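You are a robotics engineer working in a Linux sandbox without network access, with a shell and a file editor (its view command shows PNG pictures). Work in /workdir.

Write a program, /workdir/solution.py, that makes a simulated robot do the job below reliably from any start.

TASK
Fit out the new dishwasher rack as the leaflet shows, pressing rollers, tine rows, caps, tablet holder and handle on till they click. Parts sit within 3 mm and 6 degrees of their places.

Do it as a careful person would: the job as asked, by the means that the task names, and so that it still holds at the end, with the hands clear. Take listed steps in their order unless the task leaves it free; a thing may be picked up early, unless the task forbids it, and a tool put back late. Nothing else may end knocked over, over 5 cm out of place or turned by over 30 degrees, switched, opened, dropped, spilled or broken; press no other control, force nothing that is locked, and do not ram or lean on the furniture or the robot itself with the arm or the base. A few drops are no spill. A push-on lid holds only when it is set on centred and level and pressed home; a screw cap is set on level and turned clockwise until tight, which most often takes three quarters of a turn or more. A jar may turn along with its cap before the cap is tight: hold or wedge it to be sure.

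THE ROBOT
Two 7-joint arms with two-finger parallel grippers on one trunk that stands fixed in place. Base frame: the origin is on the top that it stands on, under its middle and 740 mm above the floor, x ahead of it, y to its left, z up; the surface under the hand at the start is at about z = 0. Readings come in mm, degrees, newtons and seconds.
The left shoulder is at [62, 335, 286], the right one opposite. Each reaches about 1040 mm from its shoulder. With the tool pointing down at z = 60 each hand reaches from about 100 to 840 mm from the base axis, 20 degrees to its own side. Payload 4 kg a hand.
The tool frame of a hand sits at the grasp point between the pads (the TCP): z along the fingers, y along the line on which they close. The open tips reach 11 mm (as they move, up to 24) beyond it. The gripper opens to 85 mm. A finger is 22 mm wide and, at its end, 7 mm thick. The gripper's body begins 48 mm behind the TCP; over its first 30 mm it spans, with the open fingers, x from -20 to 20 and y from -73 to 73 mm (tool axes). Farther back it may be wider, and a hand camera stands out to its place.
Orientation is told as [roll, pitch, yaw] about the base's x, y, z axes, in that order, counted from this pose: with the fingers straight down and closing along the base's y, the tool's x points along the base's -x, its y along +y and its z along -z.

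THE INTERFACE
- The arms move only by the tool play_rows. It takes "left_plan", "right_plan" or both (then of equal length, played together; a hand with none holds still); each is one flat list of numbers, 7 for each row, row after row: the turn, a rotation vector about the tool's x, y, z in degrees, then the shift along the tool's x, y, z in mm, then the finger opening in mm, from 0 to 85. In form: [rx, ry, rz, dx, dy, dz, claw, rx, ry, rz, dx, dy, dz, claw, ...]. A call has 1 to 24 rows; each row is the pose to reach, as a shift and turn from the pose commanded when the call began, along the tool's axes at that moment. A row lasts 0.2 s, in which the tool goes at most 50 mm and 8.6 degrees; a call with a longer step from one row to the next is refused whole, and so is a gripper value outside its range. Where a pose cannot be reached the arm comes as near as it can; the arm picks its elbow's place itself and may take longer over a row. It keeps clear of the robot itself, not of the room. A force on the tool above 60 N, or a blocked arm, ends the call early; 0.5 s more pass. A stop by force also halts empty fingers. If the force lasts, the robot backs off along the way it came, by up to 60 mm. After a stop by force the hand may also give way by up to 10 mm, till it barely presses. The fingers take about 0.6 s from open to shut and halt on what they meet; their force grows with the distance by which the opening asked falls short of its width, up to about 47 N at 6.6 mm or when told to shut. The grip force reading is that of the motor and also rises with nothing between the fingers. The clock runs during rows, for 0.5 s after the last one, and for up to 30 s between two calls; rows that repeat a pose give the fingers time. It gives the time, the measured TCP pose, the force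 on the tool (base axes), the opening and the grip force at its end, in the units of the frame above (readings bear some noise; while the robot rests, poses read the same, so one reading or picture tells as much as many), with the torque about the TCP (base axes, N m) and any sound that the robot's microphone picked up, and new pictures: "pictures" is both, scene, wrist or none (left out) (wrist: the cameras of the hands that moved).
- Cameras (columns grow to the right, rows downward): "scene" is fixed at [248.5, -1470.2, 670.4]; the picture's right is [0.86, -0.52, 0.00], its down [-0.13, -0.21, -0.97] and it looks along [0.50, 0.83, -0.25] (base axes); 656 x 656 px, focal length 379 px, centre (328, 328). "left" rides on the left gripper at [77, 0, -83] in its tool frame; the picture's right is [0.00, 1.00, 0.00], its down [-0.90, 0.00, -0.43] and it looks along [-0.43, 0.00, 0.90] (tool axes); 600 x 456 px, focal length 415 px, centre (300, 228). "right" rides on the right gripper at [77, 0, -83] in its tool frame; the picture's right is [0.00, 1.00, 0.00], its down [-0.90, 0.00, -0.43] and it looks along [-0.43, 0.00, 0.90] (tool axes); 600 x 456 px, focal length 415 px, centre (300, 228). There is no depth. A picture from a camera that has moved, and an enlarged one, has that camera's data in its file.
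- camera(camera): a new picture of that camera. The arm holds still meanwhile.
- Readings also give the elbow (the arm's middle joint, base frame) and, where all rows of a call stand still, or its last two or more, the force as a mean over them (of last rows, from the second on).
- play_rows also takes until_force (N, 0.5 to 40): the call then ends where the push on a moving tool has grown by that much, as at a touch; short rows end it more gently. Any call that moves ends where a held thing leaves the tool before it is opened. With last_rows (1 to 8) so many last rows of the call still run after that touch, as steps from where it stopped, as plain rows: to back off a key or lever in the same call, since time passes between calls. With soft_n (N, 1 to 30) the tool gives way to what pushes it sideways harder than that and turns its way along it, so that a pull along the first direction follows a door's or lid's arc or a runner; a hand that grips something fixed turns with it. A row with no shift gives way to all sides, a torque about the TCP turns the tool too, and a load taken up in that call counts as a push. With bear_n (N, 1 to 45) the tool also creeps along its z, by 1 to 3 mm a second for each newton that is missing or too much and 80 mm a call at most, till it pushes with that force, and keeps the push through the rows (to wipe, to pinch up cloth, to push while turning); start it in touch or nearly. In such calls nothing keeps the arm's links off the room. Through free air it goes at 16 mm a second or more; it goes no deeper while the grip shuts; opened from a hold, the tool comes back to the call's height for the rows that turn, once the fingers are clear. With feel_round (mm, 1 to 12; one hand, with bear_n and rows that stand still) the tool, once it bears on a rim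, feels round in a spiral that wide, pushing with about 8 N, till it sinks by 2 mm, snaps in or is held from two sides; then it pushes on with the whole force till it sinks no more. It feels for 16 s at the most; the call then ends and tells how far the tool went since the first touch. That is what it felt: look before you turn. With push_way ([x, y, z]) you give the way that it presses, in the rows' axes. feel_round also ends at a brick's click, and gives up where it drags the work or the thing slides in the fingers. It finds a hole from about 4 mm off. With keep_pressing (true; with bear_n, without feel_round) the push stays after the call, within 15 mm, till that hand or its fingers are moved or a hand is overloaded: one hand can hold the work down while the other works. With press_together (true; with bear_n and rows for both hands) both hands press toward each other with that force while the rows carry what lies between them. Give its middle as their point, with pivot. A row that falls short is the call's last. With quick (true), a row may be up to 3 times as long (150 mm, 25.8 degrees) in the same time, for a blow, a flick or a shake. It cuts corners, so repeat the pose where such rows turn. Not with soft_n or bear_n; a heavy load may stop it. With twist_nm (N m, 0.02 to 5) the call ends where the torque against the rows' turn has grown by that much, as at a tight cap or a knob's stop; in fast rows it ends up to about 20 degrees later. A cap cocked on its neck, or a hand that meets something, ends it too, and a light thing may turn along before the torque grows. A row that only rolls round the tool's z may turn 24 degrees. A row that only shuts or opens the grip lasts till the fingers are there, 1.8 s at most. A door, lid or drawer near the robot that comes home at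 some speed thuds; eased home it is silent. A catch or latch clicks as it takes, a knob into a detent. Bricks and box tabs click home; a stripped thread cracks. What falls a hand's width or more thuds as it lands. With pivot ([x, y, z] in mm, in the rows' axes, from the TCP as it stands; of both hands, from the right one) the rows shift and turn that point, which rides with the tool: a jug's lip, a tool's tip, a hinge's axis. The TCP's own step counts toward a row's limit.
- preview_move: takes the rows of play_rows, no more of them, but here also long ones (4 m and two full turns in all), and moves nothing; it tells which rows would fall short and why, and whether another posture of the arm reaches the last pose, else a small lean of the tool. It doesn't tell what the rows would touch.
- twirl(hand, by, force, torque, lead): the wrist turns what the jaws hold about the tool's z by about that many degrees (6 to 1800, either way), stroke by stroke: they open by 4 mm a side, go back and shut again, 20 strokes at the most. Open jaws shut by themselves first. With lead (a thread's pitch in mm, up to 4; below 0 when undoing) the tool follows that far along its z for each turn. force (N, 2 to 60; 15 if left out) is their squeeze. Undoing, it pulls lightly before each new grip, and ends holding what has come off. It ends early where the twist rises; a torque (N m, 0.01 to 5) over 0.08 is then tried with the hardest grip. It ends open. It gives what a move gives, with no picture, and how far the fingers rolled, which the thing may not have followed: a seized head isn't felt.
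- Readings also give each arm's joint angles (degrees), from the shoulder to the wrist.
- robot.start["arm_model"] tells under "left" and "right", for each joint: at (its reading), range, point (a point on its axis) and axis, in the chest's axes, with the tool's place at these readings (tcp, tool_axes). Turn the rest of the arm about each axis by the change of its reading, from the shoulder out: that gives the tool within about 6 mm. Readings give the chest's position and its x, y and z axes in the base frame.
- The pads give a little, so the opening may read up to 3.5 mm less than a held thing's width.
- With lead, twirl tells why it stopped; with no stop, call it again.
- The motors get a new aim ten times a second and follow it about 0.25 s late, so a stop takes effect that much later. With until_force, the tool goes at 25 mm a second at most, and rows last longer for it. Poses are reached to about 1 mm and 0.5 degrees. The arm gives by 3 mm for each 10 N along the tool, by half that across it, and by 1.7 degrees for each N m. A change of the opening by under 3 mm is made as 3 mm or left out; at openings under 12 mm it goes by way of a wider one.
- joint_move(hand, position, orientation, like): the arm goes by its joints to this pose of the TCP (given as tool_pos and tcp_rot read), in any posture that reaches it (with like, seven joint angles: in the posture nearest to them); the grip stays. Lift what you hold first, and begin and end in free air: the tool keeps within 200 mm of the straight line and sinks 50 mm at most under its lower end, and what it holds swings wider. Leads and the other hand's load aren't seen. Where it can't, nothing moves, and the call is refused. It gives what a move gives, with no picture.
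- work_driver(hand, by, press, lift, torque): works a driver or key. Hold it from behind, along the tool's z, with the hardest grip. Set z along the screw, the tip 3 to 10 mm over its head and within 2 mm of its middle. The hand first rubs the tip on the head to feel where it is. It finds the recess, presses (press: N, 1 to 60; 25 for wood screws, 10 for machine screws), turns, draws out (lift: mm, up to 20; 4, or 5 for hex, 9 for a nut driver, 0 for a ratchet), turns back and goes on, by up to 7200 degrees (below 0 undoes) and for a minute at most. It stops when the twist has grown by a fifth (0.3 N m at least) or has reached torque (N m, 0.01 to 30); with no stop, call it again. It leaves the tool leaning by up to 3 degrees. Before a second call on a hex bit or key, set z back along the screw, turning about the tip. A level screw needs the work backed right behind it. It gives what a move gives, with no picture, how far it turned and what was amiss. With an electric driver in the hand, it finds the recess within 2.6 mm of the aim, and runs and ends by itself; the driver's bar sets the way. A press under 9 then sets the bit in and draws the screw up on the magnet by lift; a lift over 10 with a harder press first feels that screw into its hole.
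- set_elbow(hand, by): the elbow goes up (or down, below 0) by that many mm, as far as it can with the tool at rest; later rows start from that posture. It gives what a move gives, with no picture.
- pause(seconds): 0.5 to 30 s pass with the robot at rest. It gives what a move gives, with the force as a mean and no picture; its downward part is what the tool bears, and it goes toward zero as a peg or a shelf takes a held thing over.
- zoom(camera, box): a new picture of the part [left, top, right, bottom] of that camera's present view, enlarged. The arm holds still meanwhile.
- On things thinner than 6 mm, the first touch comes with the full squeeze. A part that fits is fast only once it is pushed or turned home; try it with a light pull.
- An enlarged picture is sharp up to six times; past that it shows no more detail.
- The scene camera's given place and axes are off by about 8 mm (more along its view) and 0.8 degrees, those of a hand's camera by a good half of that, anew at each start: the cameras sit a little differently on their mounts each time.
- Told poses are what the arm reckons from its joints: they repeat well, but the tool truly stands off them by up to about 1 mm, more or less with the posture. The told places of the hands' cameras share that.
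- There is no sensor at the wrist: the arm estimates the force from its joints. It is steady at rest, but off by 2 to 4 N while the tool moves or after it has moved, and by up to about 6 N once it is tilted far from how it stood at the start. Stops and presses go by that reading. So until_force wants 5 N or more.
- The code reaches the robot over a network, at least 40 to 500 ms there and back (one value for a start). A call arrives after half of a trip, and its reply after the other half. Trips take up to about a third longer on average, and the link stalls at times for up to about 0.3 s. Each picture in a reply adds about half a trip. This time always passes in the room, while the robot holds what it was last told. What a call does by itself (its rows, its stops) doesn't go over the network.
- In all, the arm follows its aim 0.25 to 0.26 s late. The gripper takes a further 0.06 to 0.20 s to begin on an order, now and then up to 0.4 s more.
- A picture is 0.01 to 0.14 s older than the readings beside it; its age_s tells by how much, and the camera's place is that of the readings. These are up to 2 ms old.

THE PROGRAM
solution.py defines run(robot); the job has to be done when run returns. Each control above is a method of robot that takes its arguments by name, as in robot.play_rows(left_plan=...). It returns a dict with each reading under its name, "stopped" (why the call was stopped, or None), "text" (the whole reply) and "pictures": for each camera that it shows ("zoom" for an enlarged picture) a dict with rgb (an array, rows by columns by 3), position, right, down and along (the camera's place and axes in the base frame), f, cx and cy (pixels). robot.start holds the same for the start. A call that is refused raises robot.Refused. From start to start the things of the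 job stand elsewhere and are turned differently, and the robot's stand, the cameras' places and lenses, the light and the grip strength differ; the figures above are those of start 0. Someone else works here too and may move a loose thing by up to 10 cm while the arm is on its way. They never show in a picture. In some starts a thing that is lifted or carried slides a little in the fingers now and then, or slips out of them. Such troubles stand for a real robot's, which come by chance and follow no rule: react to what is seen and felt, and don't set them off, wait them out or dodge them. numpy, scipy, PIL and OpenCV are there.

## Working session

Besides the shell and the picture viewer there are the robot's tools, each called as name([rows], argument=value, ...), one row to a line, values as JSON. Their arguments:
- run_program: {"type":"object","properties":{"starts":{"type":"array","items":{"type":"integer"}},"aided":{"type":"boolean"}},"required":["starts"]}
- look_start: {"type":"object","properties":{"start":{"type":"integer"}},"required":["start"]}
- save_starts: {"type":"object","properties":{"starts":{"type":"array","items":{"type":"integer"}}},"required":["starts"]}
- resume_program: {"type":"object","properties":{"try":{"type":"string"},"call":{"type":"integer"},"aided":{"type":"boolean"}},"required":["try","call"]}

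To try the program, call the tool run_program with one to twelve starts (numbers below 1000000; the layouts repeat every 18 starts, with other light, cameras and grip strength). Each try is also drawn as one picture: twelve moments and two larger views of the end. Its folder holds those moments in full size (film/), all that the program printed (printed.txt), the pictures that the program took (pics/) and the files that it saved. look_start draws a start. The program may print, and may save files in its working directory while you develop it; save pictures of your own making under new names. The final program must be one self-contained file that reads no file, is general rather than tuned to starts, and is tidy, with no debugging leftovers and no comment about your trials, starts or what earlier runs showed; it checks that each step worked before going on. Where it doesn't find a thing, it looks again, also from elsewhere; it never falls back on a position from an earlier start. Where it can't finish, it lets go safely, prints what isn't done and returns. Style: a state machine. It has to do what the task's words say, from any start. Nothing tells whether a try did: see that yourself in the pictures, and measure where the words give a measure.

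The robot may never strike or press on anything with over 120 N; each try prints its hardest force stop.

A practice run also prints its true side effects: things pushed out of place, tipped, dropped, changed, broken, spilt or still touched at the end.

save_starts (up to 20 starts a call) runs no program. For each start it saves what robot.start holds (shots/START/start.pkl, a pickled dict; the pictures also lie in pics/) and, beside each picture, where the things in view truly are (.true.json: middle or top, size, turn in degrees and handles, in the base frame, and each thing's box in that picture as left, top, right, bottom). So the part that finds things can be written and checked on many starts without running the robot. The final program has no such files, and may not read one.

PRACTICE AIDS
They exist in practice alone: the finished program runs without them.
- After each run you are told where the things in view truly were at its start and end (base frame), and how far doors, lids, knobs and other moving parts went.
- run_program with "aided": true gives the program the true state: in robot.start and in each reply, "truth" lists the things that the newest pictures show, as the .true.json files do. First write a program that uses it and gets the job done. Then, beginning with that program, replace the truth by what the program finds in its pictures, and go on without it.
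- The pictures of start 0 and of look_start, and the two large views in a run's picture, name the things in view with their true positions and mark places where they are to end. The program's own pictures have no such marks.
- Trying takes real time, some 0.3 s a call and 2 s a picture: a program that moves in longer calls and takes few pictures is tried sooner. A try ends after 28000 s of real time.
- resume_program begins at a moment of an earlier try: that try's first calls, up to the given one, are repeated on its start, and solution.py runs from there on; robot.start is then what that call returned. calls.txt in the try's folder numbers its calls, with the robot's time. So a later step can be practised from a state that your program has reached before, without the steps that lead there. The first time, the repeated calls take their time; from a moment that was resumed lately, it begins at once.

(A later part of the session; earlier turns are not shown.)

```bash
cd /workdir; cat src/30_vision.py src/35_finding.py; cat dev/debug.py
```

```text
# ---------------------------------------------------------------- seeing

def ramp(v, low, high):
    return np.clip((v - low) / (high - low), 0, 1)


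# For each colour: the ranges of log(red / green), log(green / blue) and brightness, each with soft ends.
ANY = (-999, -998, 998, 999)
COLOURS = {
    "grey": ((-0.14, -0.07, 0.06, 0.11), (-0.25, -0.15, 0.03, 0.10), (30, 60, 998, 999)),
    "white": ((-0.13, -0.06, 0.06, 0.10), (-0.12, -0.05, 0.07, 0.13), (70, 125, 998, 999)),
    "black": ((-0.14, -0.08, 0.08, 0.13), (-0.28, -0.19, 0.07, 0.11), (-2, -1, 90, 170)),
    "red": ((0.22, 0.42, 9, 10), (-0.3, -0.15, 0.19, 0.28), ANY),
    "orange": ((0.22, 0.36, 0.95, 1.1), (0.18, 0.30, 9, 10), ANY),
    "yellow": ((-0.15, -0.03, 0.24, 0.34), (0.32, 0.48, 9, 10), ANY),
    "teal": ((-9, -8, -0.40, -0.27), (-0.2, -0.08, 0.12, 0.2), ANY),
    "blue": (ANY, (-9, -8, -0.28, -0.14), ANY),
    "green": ((-0.42, -0.32, -0.06, 0.0), (0.02, 0.08, 0.3, 0.4), ANY),
    "wood": ((0.02, 0.06, 0.32, 0.40), (0.06, 0.10, 0.42, 0.50), (60, 90, 998, 999)),
}
WOOD = np.array([172.0, 147.0, 118.0])


def likeness(rgb, colour):
    """From 0 to 1, how well each pixel suits a colour. Black may take on a tint from its surroundings."""
    red, green, blue = np.moveaxis(np.log(np.maximum(rgb, 0) + (40 if colour == "black" else 8)), -1, 0)
    suits = 1.0
    for value, (a, b, c, d) in zip((red - green, green - blue, rgb.mean(-1)), COLOURS[colour]):
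        suits = suits * np.minimum(ramp(value, a, b), ramp(value, d, c))
    return suits


def on_bench(points):
    local = (points @ BENCH_AXES)[..., :2]
    return ((local > BENCH_LOW) & (local < BENCH_HIGH)).all(-1)


def silhouette(hulls, size):
    """A picture, from 0 to 1, of convex pieces that are given by their pixels."""
    canvas = np.zeros((size[1], size[0]), np.uint8)
    for hull in np.round(np.clip(hulls, -2e4, 2e4) * 16).astype(np.int32):
        cv2.fillConvexPoly(canvas, cv2.convexHull(hull), 1, cv2.LINE_8, 4)
    return canvas.astype(np.float32)


def match_outline(evidence, stencil, blur):
    """At each place, how well the evidence fills the stencil and ends at its border: 1 is best."""
    kernel = stencil - cv2.GaussianBlur(stencil, (0, 0), blur)
    return cv2.matchTemplate(evidence, kernel / (kernel * stencil).sum(), cv2.TM_CCORR)


def hidden_from(eye, points, things):
    """Which points lie behind any of the things, each of which is a shape and its pose."""
    hidden, rays, grow = np.zeros(len(points), bool), unit(points - eye), 0.8
    for shape, place in things:
        back, middle = inverse(place), apply(place, shape.middle) - eye
        near = ~hidden & (np.linalg.norm(np.cross(rays, middle), axis=1) < shape.reach + grow)
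        if near.any():
            hidden[near] = shape.entries(apply(back, eye), apply(back, points[near]), -grow).min(0) < 1
    return hidden


def disc(radius):
    return cv2.getStructuringElement(cv2.MORPH_ELLIPSE, (2 * round(radius) + 1,) * 2)


class Camera:
    """The hand camera: its pose in the tool frame as told and as measured, its lens's scale and its colour cast."""

    def __init__(self, mount):
        self.told, self.mount = mount, mount
        self.lens, self.cast = 1.0, np.ones(3, np.float32)

    def balance(self, views):
        """Takes the colour cast from the bench's wood."""
        pixels = np.vstack([view.rgb[::4, ::4].reshape(-1, 3) for view in views])
        cast = np.median(pixels[likeness(pixels, "wood") > 0.5], 0) / WOOD
        self.cast = (cast / cast.mean()).astype(np.float32)


def picture_pose(picture):
    axes = np.column_stack([picture["right"], picture["down"], picture["along"]])
    return pose(picture["position"], Rotation.from_matrix(axes).as_matrix())


class View:
    """One picture, with the pose of the tool that it was taken from, and the fingers and their load in front."""

    def __init__(self, picture, camera, gap, held=None):
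        self.camera = camera
        self.told = self.tool = picture_pose(picture) @ inverse(camera.told)
        self.rgb = cv2.GaussianBlur(picture["rgb"].astype(np.float32), (0, 0), 0.7)
        self.focal, self.centre = picture["f"], np.array([picture["cx"], picture["cy"]]) - 0.5
        self.size = np.array(self.rgb.shape[1::-1])
        self.foreground = [Body("fingers", finger_shape(round(gap)), np.eye(4), in_hand=True)] + ([held] if held else [])

    @property
    def f(self):
        return self.focal * self.camera.lens

    def eye(self):
        return self.tool @ self.camera.mount

    def place(self, body):
        return self.tool @ body.pose if body.in_hand else body.pose

    def project(self, points):
        local = apply(inverse(self.eye()), points)
        depth = np.maximum(local[..., 2], 1.0)
        return local[..., :2] / depth[..., None] * self.f + self.centre, depth

    def inside(self, pixels, border=2):
        return ((pixels > border) & (pixels < self.size - 1 - border)).all(-1)

    def rays(self, pixels):
        flat = (np.asarray(pixels, float) - self.centre) / self.f
        return np.concatenate([flat, np.ones_like(flat[..., :1])], -1) @ self.eye()[:3, :3].T

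    def on_level(self, pixels, height):
        """Where the rays through these pixels meet a level plane."""
        rays, origin = self.rays(pixels), self.eye()[:3, 3]
        return origin + rays * ((height - origin[2]) / np.minimum(rays[..., 2:], -1e-3))

    def colours(self, pixels):
        """The colours, freed of the cast, at a 2-d array of pixels."""
        found = cv2.remap(self.rgb, pixels.astype(np.float32), None, cv2.INTER_LINEAR, borderMode=cv2.BORDER_REPLICATE)
        return found / self.camera.cast

    def suits(self, colour):
        return likeness(self.rgb / self.camera.cast, colour).astype(np.float32)

    def covered(self, bodies, grow=0.0):
        """The pixels that the bodies take up, and those within so many pixels of them."""
        hulls = [self.project(apply(self.place(body), body.shape.corners)) for body in bodies]
        mask = silhouette([h for pixels, depth in hulls for h in pixels[depth.max(1) > 1]] or np.zeros((0, 1, 2)), self.size)
        return cv2.dilate(mask, disc(grow)) > 0

    def hidden(self, points, bodies):
        return hidden_from(self.eye()[:3, 3], points, [(body.shape, self.place(body)) for body in bodies])

    def shows(self, body, others):
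        """The share of a body that lies in the picture with nothing before it."""
        points = apply(self.place(body), body.shape.skin[::max(1, len(body.shape.skin) // 60)])
        others = [other for other in [*others, *self.foreground] if other is not body]
        return (self.inside(self.project(points)[0]) & ~self.hidden(points, others)).mean()

    def unevenness(self, body, mark, others):
        """How uneven the light is within a mark on a body, or None if the view does not show the mark."""
        centre, normal, radius, _ = mark
        place, ticks = self.place(body), np.linspace(-1, 1, 13)
        grid = np.array([(a, b, 1) for a in ticks for b in ticks if a * a + b * b < 1.1])
        points = apply(place, centre + radius * grid[:, :2] @ frame_along(normal)[:, :2].T)
        pixels = self.project(points)[0]
        clear = self.inside(pixels) & ~self.hidden(points, [*others, *self.foreground])
        if clear.mean() < 0.7 or unit(self.eye()[:3, 3] - apply(place, centre)) @ place[:3, :3] @ normal < 0.3:
            return None
        light = self.colours(pixels[None, clear]).sum(-1)[0]
        return (light - grid[clear] @ np.linalg.lstsq(grid[clear], light, rcond=None)[0]).std() / (light.mean() + 30)


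def merit(body, views, others):
    """How well a fitted pose suits the views: by the outline, the creases, and holes and closed faces where they belong."""
    found = {True: [], False: []}
    for view, mark in itertools.product(views, body.shape.marks):
        value = view.unevenness(body, mark, others)
        found[mark[3]] += [] if value is None else [value]
    holes, faces = (np.mean(found[is_hole] or [0.08]) for is_hole in (True, False))
    return body.support * min(body.seen / 15, 1) + 0.25 * body.creases + float(np.clip(holes - faces, -0.2, 0.2))


class Body:
    """A shape at a pose, in the base frame or in the hand. A fit holds it near its anchor, by its spread."""

    def __init__(self, kind, shape, where, spread=None, in_hand=False):
        self.kind, self.shape, self.in_hand = kind, shape, in_hand
        self.support, self.creases, self.seen = 0.0, 0.0, 0
        self.is_sure, self.is_turned, self.setbacks, self.seat = False, False, 0, None
        self.expect(where, spread)

    def expect(self, where, spread):
        self.pose = self.anchor = where
        self.spread = None if spread is None else np.r_[spread[:3], np.radians(spread[3:])]

    def middle(self):
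        return apply(self.pose, self.shape.middle)

    def skin(self):
        return apply(self.pose, self.shape.skin)

    def distance(self, points):
        return self.shape.distance(apply(inverse(self.pose), points))


class Outline:
    """The edge points of a body that a view shows, and the picture's edges on the lines across them."""

    def __init__(self, view, body, others, reach):
        self.view, self.body, shape, place = view, body, body.shape, view.place(body)
        eye = apply(inverse(place), view.eye()[:3, 3])
        local, out, rim, crease = shape.edge_points(eye)
        ray = unit(local - eye)
        dotted = np.isin(shape.piece, shape.dots)
        shown = (rim | crease) & (np.abs((ray * shape.tangent).sum(1)) < 0.95) & ~(dotted & ((ray * shape.face_a).sum(1) > -0.3))
        index = np.flatnonzero(shown & view.inside(view.project(apply(place, local))[0], 4))
        entries = shape.entries(eye, local[index], 0.15)
        entries[shape.piece[index], np.arange(len(index))] = np.inf
        index = index[entries.min(0) > 1]
        index = index[~view.hidden(apply(place, local[index]), [b for b in others if b is not body])]
        self.index, self.points = index, apply(place, local[index])
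        beside = local[index] + (0.6 + 0.45 * shape.radius[index] * (shape.side[index] == 0))[:, None] * out[index]
        self.dotted = dotted[index]
        self.outer = rim[index] & np.isinf(shape.entries(eye, beside).min(0)) | self.dotted
        self.pixels, depth = view.project(self.points)
        self.scale = view.f / depth
        along, outward = (view.project(apply(place, local[index] + 0.1 * v[index]))[0] - self.pixels
                          for v in (shape.tangent, out))
        self.normal = unit(along[:, ::-1] * [1, -1])
        self.normal *= np.where((self.normal * outward).sum(1) < 0, -1, 1)[:, None]
        self.pull = (self.normal @ view.eye()[:3, :2].T
                     - ((self.pixels - view.centre) * self.normal).sum(1)[:, None] / view.f * view.eye()[:3, 2])
        self.pull *= self.scale[:, None]
        if len(index):
            self.search(reach)

    def search(self, reach):
        """Finds the likeliest edges on each line: their offsets in pixels and their weights."""
        half = int(min(reach * np.median(self.scale), 90)) + 6
        line = self.pixels[:, None] + np.arange(-half, half + 1)[:, None] * self.normal[:, None]
        aside = 1.3 * self.normal[:, None, ::-1] * [1, -1]
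        colour = sum(self.view.colours(line + k * aside) for k in (-1, 0, 1)) / 3
        level = np.sqrt(colour + 6)
        slope = np.zeros(colour.shape[:2])
        slope[:, 1:-1] = np.linalg.norm(level[:, 2:] - level[:, :-2], axis=2)
        own = np.where(self.dotted[:, None], ramp(colour.mean(2), 55, 110), likeness(colour, self.body.shape.colour))
        inner, beyond = np.maximum(np.roll(own, 2, 1), np.roll(own, 3, 1)), np.roll(own, -2, 1)
        fitting = np.where(self.outer[:, None], (0.15 + 0.85 * inner) * (1 - 0.65 * beyond), 0.02 + 0.5 * inner * beyond)
        before, after = np.roll(slope, 1, 1), np.roll(slope, -1, 1)
        weight = slope ** 2 / (slope ** 2 + 0.3) * fitting * (slope >= before) * (slope > after)
        weight[:, :2] = weight[:, -2:] = 0
        weight *= self.view.inside(line, 1)
        offset = np.arange(-half, half + 1) + 0.5 * (after - before) / np.maximum(2 * slope - before - after, 1e-3)
        best = np.argsort(-weight, 1)[:, :5]
        self.offset, self.weight = np.take_along_axis(offset, best, 1), np.take_along_axis(weight, best, 1)

    def motion(self, centre, axes=np.eye(3)):
        """How far each point moves along its line for a step about this centre, along these axes."""
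        return np.hstack([self.pull @ axes, np.cross(self.points - centre, self.pull) @ axes])

    def match(self, moved, width):
        """For points moved by so many pixels: the offset of the edge that each is drawn to, and how firmly."""
        width = np.maximum(width * self.scale, 0.8)
        share = self.weight * np.exp(-0.5 * ((self.offset - moved[:, None]) / width[:, None]) ** 2)
        total = share.sum(1)
        return (share * self.offset).sum(1) / (total + 1e-9), total / (total + 0.15) / np.maximum(width, 0.2 * self.scale) ** 2, total

    def backing(self, moved):
        """For each point of the outer outline, from 0 to 1, how plainly an edge lies there."""
        options = [np.minimum(self.match(moved + swell, 0.35)[2][self.outer] / 0.4, 1) for swell in (-0.5, 0, 0.5)]
        return max(options, key=np.sum)

    def creases(self, moved):
        """The same for each point of the edges within the outline."""
        return np.minimum(self.match(moved, 0.35)[2][~self.outer] / 0.25, 1)


def fit(views, bodies, others=(), reaches=(3.0, 1.2, 0.6), calibrate=False):
    """Moves the bodies till their outlines lie on the pictures' edges, and notes the support that each has.

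    Blur may swell or shrink a whole outline a little, which the fit allows for. With calibrate, the camera's
    mount and lens and the small errors of the arm at each view are found along with the bodies.
    """
    camera = views[0].camera
    mount, size = 6 * len(bodies), 6 * len(bodies) + (7 + 6 * len(views) if calibrate else 0)
    for reach in reaches:
        lines = []
        for v, view in enumerate(views):
            for b, body in enumerate(bodies):
                line = Outline(view, body, [*bodies, *others, *view.foreground], reach)
                if len(line.index) < 6:
                    continue
                rows, eye = np.zeros((len(line.index), size)), view.eye()
                axes = view.tool[:3, :3] if body.in_hand else np.eye(3)
                rows[:, 6 * b:6 * b + 6] = line.motion(view.place(body)[:3, 3], axes)
                if calibrate:
                    rows[:, mount:mount + 6] = -line.motion(eye[:3, 3], view.tool[:3, :3])
                    rows[:, mount + 6 * v + 6:mount + 6 * v + 12] = -line.motion(view.tool[:3, 3])
                    rows[:, -1] = ((line.pixels - view.centre) * line.normal).sum(1)
                lines.append((line, rows))
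        priors = [(difference(body.anchor, body.pose), body.spread) for body in bodies]
        if calibrate:
            priors.append((difference(camera.told, camera.mount), MOUNT_SPREAD))
            priors += [(difference(view.told, view.tool), ARM_SPREAD) for view in views]
            priors.append(([1 - camera.lens], [LENS_SPREAD]))
        home, firmness = np.concatenate([p[0] for p in priors]), np.concatenate([p[1] for p in priors]) ** -2.0
        step = np.zeros(size)
        for width in reach * np.array([0.6, 0.6, 0.45, 0.45, 0.3, 0.3, 0.2, 0.2]):
            normal, right = np.diag(firmness), firmness * home
            for line, rows in lines:
                target, firm, _ = line.match(rows @ step, width)
                firm = firm * min(1.0, 120 / len(firm))
                swell = firm * line.outer / math.sqrt((firm * line.outer).sum() + SWELL_SPREAD ** -2)
                normal = normal + rows.T @ (rows * firm[:, None]) - np.outer(swell @ rows, swell @ rows)
                right = right + rows.T @ (firm * target) - (swell @ rows) * (swell @ target)
            step = np.linalg.solve(normal, right)
        for b, body in enumerate(bodies):
            body.pose = nudged(body.pose, step[6 * b:6 * b + 6])
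            outer, inner = (np.concatenate([np.zeros(3)] + [measure(line, rows @ step) for line, rows in lines if line.body is body])
                            for measure in (Outline.backing, Outline.creases))
            body.support, body.creases, body.seen = float(outer.mean()), float(inner.mean()), len(outer) - 3
        if calibrate:
            camera.mount, camera.lens = nudged(camera.mount, step[mount:mount + 6]), camera.lens + step[-1]
            for v, view in enumerate(views):
                view.tool = nudged(view.tool, step[mount + 6 * v + 6:mount + 6 * v + 12])


LENS_SPREAD, SWELL_SPREAD = 0.01, 0.4
MOUNT_SPREAD = np.r_[4.0, 4.0, 7.0, np.radians([0.6, 0.6, 0.6])]
ARM_SPREAD = np.r_[0.4, 0.4, 0.4, np.radians([0.06, 0.06, 0.06])]


# ---------------------------------------------------------------- finding the large things

MAP_CELL = 2.5
STANDING = np.array([20, 20, 0.4, 0.15, 0.15, 8])


def standing(where):
    """The nearest pose that stands flat on the bench."""
    return pose(where[:3, 3] * [1, 1, 0], turn(Z, heading(where[:3, 0])))


def bench_map(views, colour, height):
    """How well each spot of the bench, as the views show it at this height, suits a colour."""
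    ticks = [np.arange(low - 250, high + 250, MAP_CELL) for low, high in zip(BENCH_LOW, BENCH_HIGH)]
    spots = np.stack([*np.meshgrid(*ticks), np.full((len(ticks[1]), len(ticks[0])), height)], -1) @ BENCH_AXES.T
    total, count = 0.0, 0.3
    for view in views:
        pixels = view.project(spots)[0].astype(np.float32)
        clear = (~view.covered(view.foreground, 4)).astype(np.float32)
        total = total + cv2.remap(view.suits(colour) * clear, pixels, None, cv2.INTER_LINEAR)
        count = count + cv2.remap(clear, pixels, None, cv2.INTER_LINEAR)
    return (total / count).astype(np.float32), spots


def likely_places(views, colour, height, footprint, yaws, blur, most):
    """The poses on the bench at which a footprint, given as convex pieces, matches the views best."""
    evidence, spots = bench_map(views, colour, height)
    half = int((np.linalg.norm(footprint[..., :2], axis=-1).max() + 3 * blur) / MAP_CELL)
    evidence = cv2.copyMakeBorder(evidence, *[half] * 4, cv2.BORDER_CONSTANT)
    peaks = []
    for yaw in yaws:
        stencil = silhouette((footprint @ turn(Z, yaw).T)[..., :2] / MAP_CELL + half, (2 * half + 1,) * 2)
        score = match_outline(evidence, stencil, blur / MAP_CELL) * on_bench(spots)
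        for _ in range(2):
            _, best, _, (column, row) = cv2.minMaxLoc(score)
            peaks.append((best, pose(spots[row, column] * [1, 1, 0], BENCH_AXES @ turn(Z, yaw))))
            cv2.circle(score, (column, row), half, 0, -1)
    places = []
    for _, where in sorted(peaks, key=lambda peak: -peak[0]):
        if len(places) < most and all(apart(where, other) > (80, 0) or apart(where, other)[1] > 30 for other in places):
            places.append(where)
    return places


def fitted(name, shape, places, views, others=(), reaches=(10, 4, 1.5)):
    """A body at each of these places after a fit, the best supported first."""
    bodies = [Body(name, shape, where, STANDING) for where in places]
    for body in bodies:
        fit(views, [body], others, reaches)
    return sorted(bodies, key=lambda body: -body.support)


def find_rack(views, others=()):
    low = RACK.corners[RACK.corners[..., 2].max(1) < 21]
    places = likely_places(views, "grey", 8.0, low, range(0, 360, 4), 9.0, 4)
    return fitted("rack", RACK, places, views, others, (6, 3, 1.5))[0]


def find_trays(views):
    places = likely_places(views, "green", TRAY_RIM, TRAY.corners, range(-90, 90, 3), 15.0, 4)
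    trays = []
    for tray in fitted("tray", TRAY, places, views):
        if tray.support > 0.5 and all(apart(tray.pose, other.pose)[0] > 200 for other in trays):
            trays.append(tray)
    return trays


def find_leaflet(views):
    places = likely_places(views, "white", 15.0, LEAFLET.corners * [1.05, 1, 1], range(-30, 31, 3), 20.0, 2)
    return fitted("leaflet", LEAFLET, places, views, (), (30, 12, 4))[0]


# ======== debug
import pickle, time, traceback, sys
np.set_printoptions(precision=1,suppress=True,linewidth=200)
DEG=np.array([1,1,1,57.3,57.3,57.3])
LOG=open('log.txt','w')
def log(*a): print(*a,file=LOG,flush=True)
_print=print
def print(*a,**k):
    _print(*a,**k)
    if 'file' not in k: _print('>>>',*a,file=LOG,flush=True)
class Spy:
    def __init__(s,r): s.r=r; s.n=0; s.truth=None; s.start=r.start; s.Refused=r.Refused; s.t=0
    def __getattr__(s,k):
        f=getattr(s.r,k)
        def g(**kw):
            s.n+=1; rep=f(**kw); s.t=rep.get('t',s.t)
            if rep.get('truth'): s.truth=rep['truth']
            if k!='camera' and 'left_tool_pos' in rep:
                ex={a:b for a,b in rep.items() if (' ' in a and 'joint' not in a and 'chest' not in a and 'so far' not in a and 'mean f' not in a and 'stopped in' not in a and 'allow' not in a) or a in('heard','stopped') and b}
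                log('    #%d %s %s n=%d p%s F%s w%.1f/%.0f %s'%(s.n,k[:4],{a:b for a,b in kw.items() if 'plan' not in a} or '',len(kw.get('left_plan',()))//7,np.array(rep['left_tool_pos']),np.array(rep['left_wrist_force']),rep['left_finger_gap'],rep['left_grip_force'],ex or ''))
                j=np.array(rep['left_joint angles']); s.j=j
                if JOB and JOB[0].scene:
                    el=np.array(rep['left_elbow']); d=JOB[0].scene.tall[-1].distance(SHOULDER+np.linspace(.1,1,20)[:,None]*(el-SHOULDER)).min()
                    if d<62 or abs(j[2])>45 and j[1]>45: log('      LINK %.0f j%s'%(d,j))
            elif k=='camera': log('    #%d camera'%s.n)
            return rep
        return g
def nm(b): return getattr(b.kind,'name',b.kind)
_fit=fit
def fit(views,bodies,others=(),reaches=(3.0,1.2,0.6),calibrate=False):
    _fit(views,bodies,others,reaches,calibrate)
    caller=sys._getframe(1).f_code.co_name
    if caller=='refit': caller=sys._getframe(2).f_code.co_name
    if caller=='tried' and bodies[0].in_hand: caller='held'
    if caller=='tried' and bodies[0].kind=='rack': caller='follow'
    if caller=='follow' and reaches==(10,4) or caller=='held' and sys._getframe(2).f_code.co_name!='has_slid': return
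    if caller in('fitted',) or (caller=='tried' and sys._getframe(3).f_code.co_name!='inspect' and sys._getframe(4).f_code.co_name!='inspect' and sys._getframe(5).f_code.co_name!='inspect'): return
    for b in bodies:
        if caller=='update' and b.support>.7: continue
        ex=''
        if caller=='tried': ex='z%s hol %s'%(b.pose[:3,2],np.array([(1 if m[3] else -1)*h*100 for v in views for m in b.shape.marks for h in [v.unevenness(b,m,[])] if h is not None]))
        log('      fit %s %s sup %.2f n%d d%s at%s %s'%(caller,nm(b),b.support,b.seen,difference(b.pose,b.anchor)*DEG,b.middle(),ex))
def desc(kind,p):
    if not p: return 'NONE'
    a,b=p.start@p.grip,p.end@p.grip
    f=lambda t:'%d%s/%d'%(angle_between(t[:3,2],-Z),'u' if t[2,0]>0 else 'd',abs(np.degrees(np.arcsin(t[2,1]))))
    return '%s%.1f h%d %s>%s g%d,%d part-in-tool %s pick %s place %s'%('S' if p.is_seating else 'r%d:'%kind.nearest_rest(p.end)[0],p.cost,kind.holds.index(p.hold),f(a),f(b),p.start_gap,p.end_gap,apply(inverse(p.grip),p.hold.middle),a[:3,3],b[:3,3])
_picture=Hand.picture
def picture(self):
    v=_picture(self); v.n=self.robot.n; v.gap=self.width; SEEN.append(v); return v
Hand.picture=picture
SEEN=[]; JOB=[]
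def lite(b): return None if b is None else (nm(b),b.pose,b.in_hand)
def run(robot):
    robot=Spy(robot); job=Job(robot); JOB.append(job); state=job.park; t0=time.process_time(); R=[]
    if ONLY: job.open_seats=[s for s in job.open_seats if s[0] in ONLY]
    try:
        while state:
            name=state.__name__; log('== %s  #%d t=%.0f cpu=%.0f'%(name,robot.n,robot.t,time.process_time()-t0))
            held=job.hand.held
            state=job.advance(state)
            if name=="prepare" and state==job.grasp: log("   plan",desc(job.kind,job.plan))
            if name in('insert','press') and job.hand.held: log('   off goal',name[0],difference(job.hand.tool,job.goal())*DEG,job.hand.heard)
            if name=='survey' and job.scene: log('   cam',difference(job.hand.camera.mount,job.hand.camera.told)*DEG,job.hand.camera.lens,[(nm(b)[-4:],round(b.support,2)) for b in job.scene.bodies() ])
            if name in('inspect','verify') and robot.truth and job.part:
                T=robot.truth['things'] if isinstance(robot.truth,dict) else robot.truth
                t=min(T,key=lambda t:norm(job.part.middle()-t['centre'])); log('   truth',t['name'],job.part.middle()-t['centre'],t['tilt'],'mine %.0f'%angle_between(job.part.pose[:3,2],Z),t['foot_top_z'])
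            if job.scene:
                c=job.hand.camera
                R.append(dict(state=name,n=robot.n,views=[(v.n,v.gap,v.tool) for v in SEEN],cam=(c.told,c.mount,c.lens,c.cast),loose=[lite(b) for b in job.scene.loose],fitted=[lite(b) for b in job.scene.fitted],big=[lite(b) for b in [job.scene.rack,*job.scene.trays,*job.scene.tall]],held=lite(job.hand.held or held),part=lite(job.part),seats=len(job.open_seats)))
                pickle.dump(R,open('rec.pkl','wb'))
            del SEEN[:]
            if STOP and len(job.open_seats)<=STOP: break
    except Exception:
        log(traceback.format_exc()); _print(traceback.format_exc()[-700:])
STOP=0; ONLY=None
```

```bash
cd /workdir; cat dev/sum.sh dev/lg.sh dev/sub.py dev/lib.py; cat dev/x3.py; ls runs | tail -20; cat dev/p1.py
```

```text
#!/bin/bash
# compact digest: plans, messages, truth
f=$(ls -d /workdir/runs/$1* | tail -1)/log.txt
awk -v a=${2:-0} -v b=${3:-99999} '{ if (match($0,/#[0-9]+/)) n=substr($0,RSTART+1,RLENGTH-1)+0; if (n>=a && n<=b && ($0 ~ /^>>>|   plan |   truth |off goal|Error|line [0-9]+, in/)) print n, $0 }' $f | sed 's/ part-in-tool.*//; s/ \+/ /g; s/truth [a-z]* /T /' | tr '\n' ';' | sed 's/>>> fitted/\n>>> fitted/g' | sed 's/\[ /[/g; s/ \]/]/g'; echo
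#!/bin/bash
# usage: lg.sh run from to [all]
f=$(ls -d /workdir/runs/$1* | tail -1)/log.txt
awk -v a=$2 -v b=$3 '{ if (match($0,/#[0-9]+/)) n=substr($0,RSTART+1,RLENGTH-1)+0; if (n>=a && n<=b) print }' $f | { [ -z "$4" ] && grep -v "fit tried" || cat; } | sed "s/{'left_mean force.*//; s/{'until_force': \([0-9]*\).0}/u\1/; s/{'stopped': .stopped in row \([0-9]*\) (left hand): the force on the tool changed by as much[^'\"]*/TOUCH row \1/; s/ \+/ /g" | sed "s/'hardest press.*//; s/'stops so far.*//; s/.s line, as far.*//" | cut -c1-190
def sub(f,a,b,n=1):
    f='/workdir/'+f if '/' in f else __import__('glob').glob('/workdir/src/'+f+'*')[0]
    s=open(f).read(); assert s.count(a)==n,(f,a,s.count(a)); open(f,'w').write(s.replace(a,b))
import glob as _g
for f in sorted(_g.glob('/workdir/src/*.py'))+['/workdir/dev/util.py']: exec(compile(open(f).read(),f,'exec'))
def truths(P):
    T={}
    for p in P:
        for t in p['truth'] or []:
            if not any(n==t['name'] and norm(np.subtract(c,t['centre']))<6 for n,c in T): T[t['name'],tuple(t['centre'])]=t
    return list(T.values())
def load(s):
    m,P=pickle.load(open(f'/workdir/data/survey{s}.pkl','rb')); cam=Camera(m); V=[View(p,cam,85) for p in P]; cam.balance(V[:4]); return cam,V,truths(P)
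DEG=np.array([1,1,1,57.3,57.3,57.3])
def loadbig(s):
    cam,V,T=load(s); m,tools,r,tr,lf=pickle.load(open(f'/workdir/data/big{s}.pkl','rb')); cam.mount=m
    for v,t in zip(V,tools): v.tool=t
    return cam,V,T,Body('rack',RACK,r,STANDING),[Body('tray',TRAY,p,STANDING) for p in tr],Body('leaflet',LEAFLET,lf,STANDING)
KINDS={k.name:k for k in LEAFLET_ORDER}
BIG={'rack':RACK,'tray':TRAY,'robot':ROBOT_FEET,'leaflet':LEAFLET}
def body(l):
    if l is None: return None
    n,p,h=l; k=KINDS.get(n); return Body(k or n,k.shape if k else BIG[n],p,LOOSE,h)
class Run:
    def __init__(s,name):
        s.dir=sorted(_g.glob(f'/workdir/runs/{name}*'))[-1]; s.R=pickle.load(open(s.dir+'/rec.pkl','rb'))
        s.files=sorted(_g.glob(s.dir+'/pics/*_left.png'),key=lambda f:int(f.split('/')[-1].split('_')[0]))[1:]
        ns=[int(l.split('#')[1].split()[0]) for l in open(s.dir+'/log.txt') if l.strip().endswith('camera')]
        s.file=dict(zip(ns,s.files[-len(ns):]))
    def rec(s,n): return [r for r in s.R if any(v[0]==n for v in r['views'])][0]
    def load(s,r):
        if isinstance(r,int): r=s.rec(r)
        c=Camera(r['cam'][0]); c.mount,c.lens,c.cast=r['cam'][1:]
        V=[]
        for n,gap,tool in r['views']:
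            f=s.file[n]; j=json.load(open(f[:-3]+'json')); j['rgb']=cv2.imread(f)[...,::-1]
            v=View(j,c,gap); v.tool=tool; v.n=n; v.gap=gap; V.append(v)
        big=[body(b) for b in r['big']]; S=Scene(big[0],[b for b in big if b.kind=='tray'],big[-1]); S.loose=[body(b) for b in r['loose']]; S.fitted=[body(b) for b in r['fitted']]
        for b in S.fitted: b.seat=inverse(S.rack.pose)@b.pose
        part=body(r['part'])
        for b in S.loose+S.fitted:
            if part and b.kind is part.kind and np.allclose(b.pose,part.pose): part=b
        return V,S,part,body(r['held'])
np.set_printoptions(precision=1,suppress=True,linewidth=200)
class A(Arm):
    def read(s,r): Arm.read(s,r); s.r=r
def run(robot):
    Arm(robot,'right').move(PARKED)
    a=A(robot,'left'); rng=np.random.default_rng(1); t=robot.pause(seconds=0.5)['t']; n=0
    while n<26:
        tilt=rng.choice([0,20,45,60]); R=turn(Z,rng.uniform(0,360))@turn(Y,tilt*rng.choice([-1,1]))@POINTING_DOWN
        tool=pose(BENCH_AXES@(rng.uniform(250,900),rng.uniform(-250,-50),330),R)
        if n%4==3: tool=shifted(a.tool,(rng.uniform(-30,30),rng.uniform(-30,30),0))
        j,e=postures(tool[None]); j=j[0]
        if e[0]<8: continue
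        n+=1; j0=a.joints; t0=a.tool
        path=np.array([tool_at(j0+(j-j0)*s)[:3,3] for s in np.linspace(0,1,40)])
        d=unit(tool[:3,3]-t0[:3,3]); off=np.linalg.norm(np.cross(path-t0[:3,3],d),axis=1).max()
        ang=Rotation.from_matrix(tool[:3,:3]@POINTING_DOWN).as_euler('xyz',degrees=True)
        try:
            r=robot.joint_move(hand='left',position=tool[:3,3].tolist(),orientation=ang.tolist(),like=j.tolist()); a.read(r)
            print('dt %.1f dj %.0f dp %.0f off %.0f sink %.0f'%(r['t']-t,np.abs(j-j0).max(),norm(tool[:3,3]-t0[:3,3]),off,330-path[:,2].min()),'jerr',(a.joints-j).round().astype(int),'%.1f %.1f'%apart(a.tool,tool),a.stopped or '', {k:v for k,v in r.items() if ' ' in k and not any(w in k for w in('joint a','chest','mean'))} or ''); t=r['t']
        except robot.Refused as e: print('refused dj %.0f off %.0f sink %.0f'%(np.abs(j-j0).max(),off,330-path[:,2].min()),e)
017_start2
018_start0
018_start1
018_start4
018_start7
019_start4
020_start4
021_start4
022_start13
022_start17
022_start2
022_start3
023_start1
024_start12
024_start13
024_start16
024_start3
024_start5
024_start7
025_start0
exec(open('/workdir/dev/lib.py').read())
KINDS={k.name:k for k in LEAFLET_ORDER}
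def desc(kind,p):
    if not p: return 'NONE'
    a,b=p.start@p.grip,p.end@p.grip
    f=lambda t:'%d%s/%d'%(angle_between(t[:3,2],-Z),'u' if t[2,0]>0 else 'd',abs(np.degrees(np.arcsin(t[2,1]))))
    return '%s%.1f h%d %s>%s g%d,%d'%('S' if p.is_seating else 'r%d:'%kind.nearest_rest(p.end)[0],p.cost,kind.holds.index(p.hold),f(a),f(b),p.start_gap,p.end_gap)
for s in map(int,sys.argv[1:]):
    cam,V,T,rack,trays,leaf=loadbig(s); S=Scene(rack,trays,leaf)
    for n,p in pickle.load(open(f'/workdir/data/parts{s}.pkl','rb')):
        k=KINDS[n]; b=Body(k,k.shape,p,LOOSE)
        r,lev=k.nearest_rest(p)
        if k is CUP: lev=pose(b.middle()-k.shape.middle)
        if apart(lev,p)[1]<9 or k in (CAP,CUP,HANDLE) or k.same_turn(lev,p)<9:
            b.pose=shifted(lev,Z*(S.floor(b.middle())-apply(lev,k.shape.skin)[:,2].min()))
        S.loose.append(b)
    print('start',s)
    for k in LEAFLET_ORDER:
        out=[]; t0=time.time()
        for seat in k.seats:
            P=sorted([b for b in S.loose if b.kind is k],key=lambda b:(k.nearest_rest(b.pose)[0],norm(b.middle()-SHOULDER)))
            if not P: continue
            part=P[0]; txt=''
            for i in range(4):
                seat0=seat; seat=pose(POCKET)@seat if k.host and i==0 else seat; p=plan_move(S,part,rack.pose@seat); txt+=desc(k,p)+' '
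                if not p or p.is_seating: break
                part.pose=p.end
            part.pose=rack.pose@seat; S.loose.remove(part); S.fitted.append(part); out.append(txt)
        print('  ',k.name[-7:],'%.0fs'%(time.time()-t0),'| '.join(out))
```

```bash
cd /workdir; cat runs/025_start0/printed.txt | cut -c1-170 | head -30; for r in 022_start13 022_start17 022_start2 022_start3 023_start1 024_start12 024_start13 024_start16 024_start3 024_start5 024_start7; do echo "== $r"; dev/sum.sh $r | grep -B0 -A2 "fitted a tablet" | cut -c1-900; done
```

```text
dt 5.6 dj 95 dp 272 off 42 sink 33 jerr [1 0 1 0 0 1 0] 0.7 0.3  
dt 7.5 dj 133 dp 158 off 51 sink 35 jerr [-2  0 -2  0  0  0  0] 0.3 0.2  
dt 10.7 dj 199 dp 145 off 23 sink 14 jerr [1 0 1 0 0 0 0] 0.5 0.2  
dt 0.9 dj 3 dp 18 off 1 sink -0 jerr [ 1  0  2  0 -1  0  1] 0.7 0.1  
dt 6.6 dj 116 dp 119 off 109 sink 92 jerr [9 0 9 0 0 0 0] 0.6 0.1  
dt 6.0 dj 104 dp 292 off 158 sink 19 jerr [-4  0 -3  0  0  0  0] 0.4 0.2  
dt 9.8 dj 180 dp 168 off 149 sink 16 jerr [-14   0 -13   0   1   0   0] 0.8 0.1  
dt 1.5 dj 16 dp 19 off 1 sink -0 jerr [-3  0 -2  0  1  0  0] 0.2 0.1  
dt 5.5 dj 94 dp 211 off 147 sink 0 jerr [ 1  0  2  0 -1  0  1] 0.4 0.2  
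dt 2.6 dj 36 dp 73 off 7 sink 0 jerr [-1  0 -2  0  2  0 -1] 0.4 0.2  
dt 4.5 dj 85 dp 283 off 32 sink 1 jerr [-4  0 -3  0  0 -1  1] 0.5 0.3  
dt 0.9 dj 3 dp 10 off 2 sink 0 jerr [-3  0 -2  0 -1 -1  1] 0.3 0.1  
dt 11.1 dj 206 dp 352 off 36 sink 0 jerr [ 1  0  2  0  0 -1  0] 0.4 0.3  
dt 13.1 dj 246 dp 369 off 47 sink 18 jerr [-9  0 -9  0  0  0  0] 0.5 0.1  
dt 1.6 dj 15 dp 103 off 3 sink 1 jerr [-1  0 -2  0  0  0  0] 0.8 0.4  
dt 0.9 dj 3 dp 16 off 2 sink 1 jerr [-1  0 -2  0  1  0  0] 0.3 0.1  
dt 6.5 dj 112 dp 180 off 10 sink 3 jerr [0 0 0 0 0 0 0] 0.6 0.3  
dt 2.4 dj 31 dp 152 off 7 sink 1 jerr [-1  0 -1  0  0  0  0] 0.5 0.2  
dt 6.9 dj 124 dp 313 off 36 sink 0 jerr [ 1  0  2 -1 -1  1  1] 0.4 0.3  
dt 1.1 dj 7 dp 25 off 2 sink -0 jerr [ 1  0  2  0 -1  0  1] 0.7 0.1  
dt 8.8 dj 159 dp 167 off 12 sink 8 jerr [-7  0 -7  0  1  0  0] 0.3 0.1  
dt 8.6 dj 134 dp 128 off 130 sink 100 jerr [0 0 0 0 0 0 0] 0.5 0.1  
dt 4.9 dj 80 dp 205 off 48 sink 19 jerr [-3  0 -3  0  0  0  0] 0.4 0.1  
dt 0.9 dj 3 dp 26 off 2 sink 0 jerr [-2  0 -2  0  0  0  0] 0.4 0.1  
dt 7.8 dj 140 dp 219 off 67 sink 16 jerr [12  0 12  1 -1  0  1] 0.6 0.2  
dt 12.6 dj 234 dp 157 off 23 sink 22 jerr [3 0 4 0 0 1 0] 0.5 0.3  
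== 022_start13
== 022_start17
== 022_start2
== 022_start3
== 023_start1
== 024_start12
>>> fitted a tablet holder;1056 T clip [20.7 -56.3 4.9] 0 mine 0 [3.0, 36.0];1061 T holder [0.7 0.1 0.5] 0 mine 0 [4.0, 66.0];1061 plan S0.0 h0 0u/0>0d/0 g64,64;1085 off goal i [1.1 0.6 6.4 0.2 -0.2 -0.2] ;1086 >>> cutlery holder: it did not go on its seat;1092 off goal i [0.1 1.6 7.7 0.2 0.2 -0.3] ;1093 >>> cutlery holder: it did not go on its seat;1101 off goal i [1.2 -0.8 7.6 -0.4 0.1 0.3] ;1102 >>> cutlery holder: it did not go on its seat;1110 off goal i [-0.7 0. 6.8 -0. 0.2 -0.2] ;1111 >>> cutlery holder: it did not go on its seat;1119 off goal i [2.1 0.4 5.1 0.1 -0.4 0.2] ;1129 >>> cutlery holder: it is not home;1129 T holder [1.2 -0.3 0.2] 5 mine 5 [10.0, 80.0];1135 T holder [1.1 -0.3 0.1] 5 mine 5 [10.0, 80.0];1135 plan S0.1 h0 4u/0>0u/0 g64,64;1154 off goal i [0.9 0.2 7.4 -0.3 -0.2 0.2] ;1155 >>> cutlery holder: it did not go on its seat;1163 off goal i [-0.2 0.3 -0.4 -0. 0.1 -
>>> fitted a cutlery holder;1173 T holder [0.4 -1.4 0.3] 0 mine 1 [10.0, 72.0];1180 T divider [0.9 -0.7 0.5] 0 mine 0 [4.0, 86.0];1180 plan S0.1 h2 7u/0>6u/0 g24,24;1197 off goal i [-0.1 -0.2 52. -0.1 0.1 0.] ;1198 >>> cutlery divider: it did not go on its seat;1201 >>> cutlery divider: it slid in the fingers;1210 off goal i [1.3 -1. 51.9 0.2 -0.2 -0.] ;1211 >>> cutlery divider: it did not go on its seat;1214 >>> cutlery divider: it slid in the fingers;1225 off goal i [-0.3 1.5 0.6 0.1 -0.5 -0.2] ;1235 
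>>> fitted a cutlery divider;1235 T divider [0.1 -0.5 0.3] 0 mine 1 [14.0, 96.0];1244 T handle [-0.3 -0. -0.3] 90 mine 90 [4.0, 21.0];1244 plan S8.9 h1 44d/0>45u/0 g85,85;1265 off goal i [-0.3 0. 9.9 -0.1 -0.2 0.1] ;1277 off goal p [-0. -0.2 0.1 0.6 -1.8 -0.4] snap;1281 
== 024_start13
== 024_start16
>>> fitted a tablet holder;1021 T clip [45.9 40.8 5.2] 0 mine 0 [3.0, 36.0];1026 T holder [0.5 0.6 0.2] 0 mine 0 [4.0, 66.0];1026 plan S0.0 h0 0d/0>0d/0 g64,64;1047 off goal i [0.2 -0.7 -0.6 0.2 -0.3 0.] ;1056 
>>> fitted a cutlery holder;1056 T holder [0.3 0.1 0.1] 0 mine 1 [10.0, 72.0];1063 T divider [0.9 -0.2 -0.2] 0 mine 0 [4.0, 86.0];1063 plan S0.1 h3 7u/0>7u/0 g24,24;1083 off goal i [0.1 0.2 1.1 -0.1 0.3 -0.] ;1094 
>>> fitted a cutlery divider;1094 T divider [0.6 0.3 -0.2] 0 mine 0 [14.0, 96.0];1102 T handle [-0.3 0. -0.8] 90 mine 90 [0.0, 17.0];1102 plan r0:15.2 h1 37d/0>52u/0 g85,85;1131 T handle [0. 0.8 0.1] 0 mine 0 [4.0, 26.0];1131 plan S0.0 h0 0d/0>0u/0 g20,20;1147 >>> handle: the fingers did not close on it;1158 T handle [0.5 0.7 -0.2] 0 mine 0 [4.0, 26.0];1158 plan S0.0 h0 0u/0>0u/0 g20,20;1175 >>> handle: the fingers did not close on it;1183 T handle [0.2 0.6 0.1] 0 mine 0 [4.0, 26.0];1183 plan S0.0 h0 0u/0>0u/0 g20,20;1198 >>> handle: the fingers did not close on it;1209 T handle [0.2 0.2 -0.1] 0 mine 1 [4.0, 26.0];1209 plan S0.1 h0 1d/1>0u/0 g20,20;1222 >>> handle: the fingers did not close on it;1230 T handle [-0.2 -0.1 -0.] 0 mine 1 [4.0, 26.0];1230 plan S0.3 h0 7d/0>7d/0 g20,20;1243 >>> handle: the fingers did not close on it;1250 T handle [0.4 -0.1 0.] 0 mine 0 [4.0, 26.0];1250 plan 
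== 024_start3
== 024_start5
== 024_start7awk: fatal: cannot open file `/workdir/runs/022_start13/log.txt' for reading: No such file or directory
awk: fatal: cannot open file `/workdir/runs/022_start17/log.txt' for reading: No such file or directory
awk: fatal: cannot open file `/workdir/runs/022_start2/log.txt' for reading: No such file or directory
awk: fatal: cannot open file `/workdir/runs/022_start3/log.txt' for reading: No such file or directory
awk: fatal: cannot open file `/workdir/runs/023_start1/log.txt' for reading: No such file or directory
```

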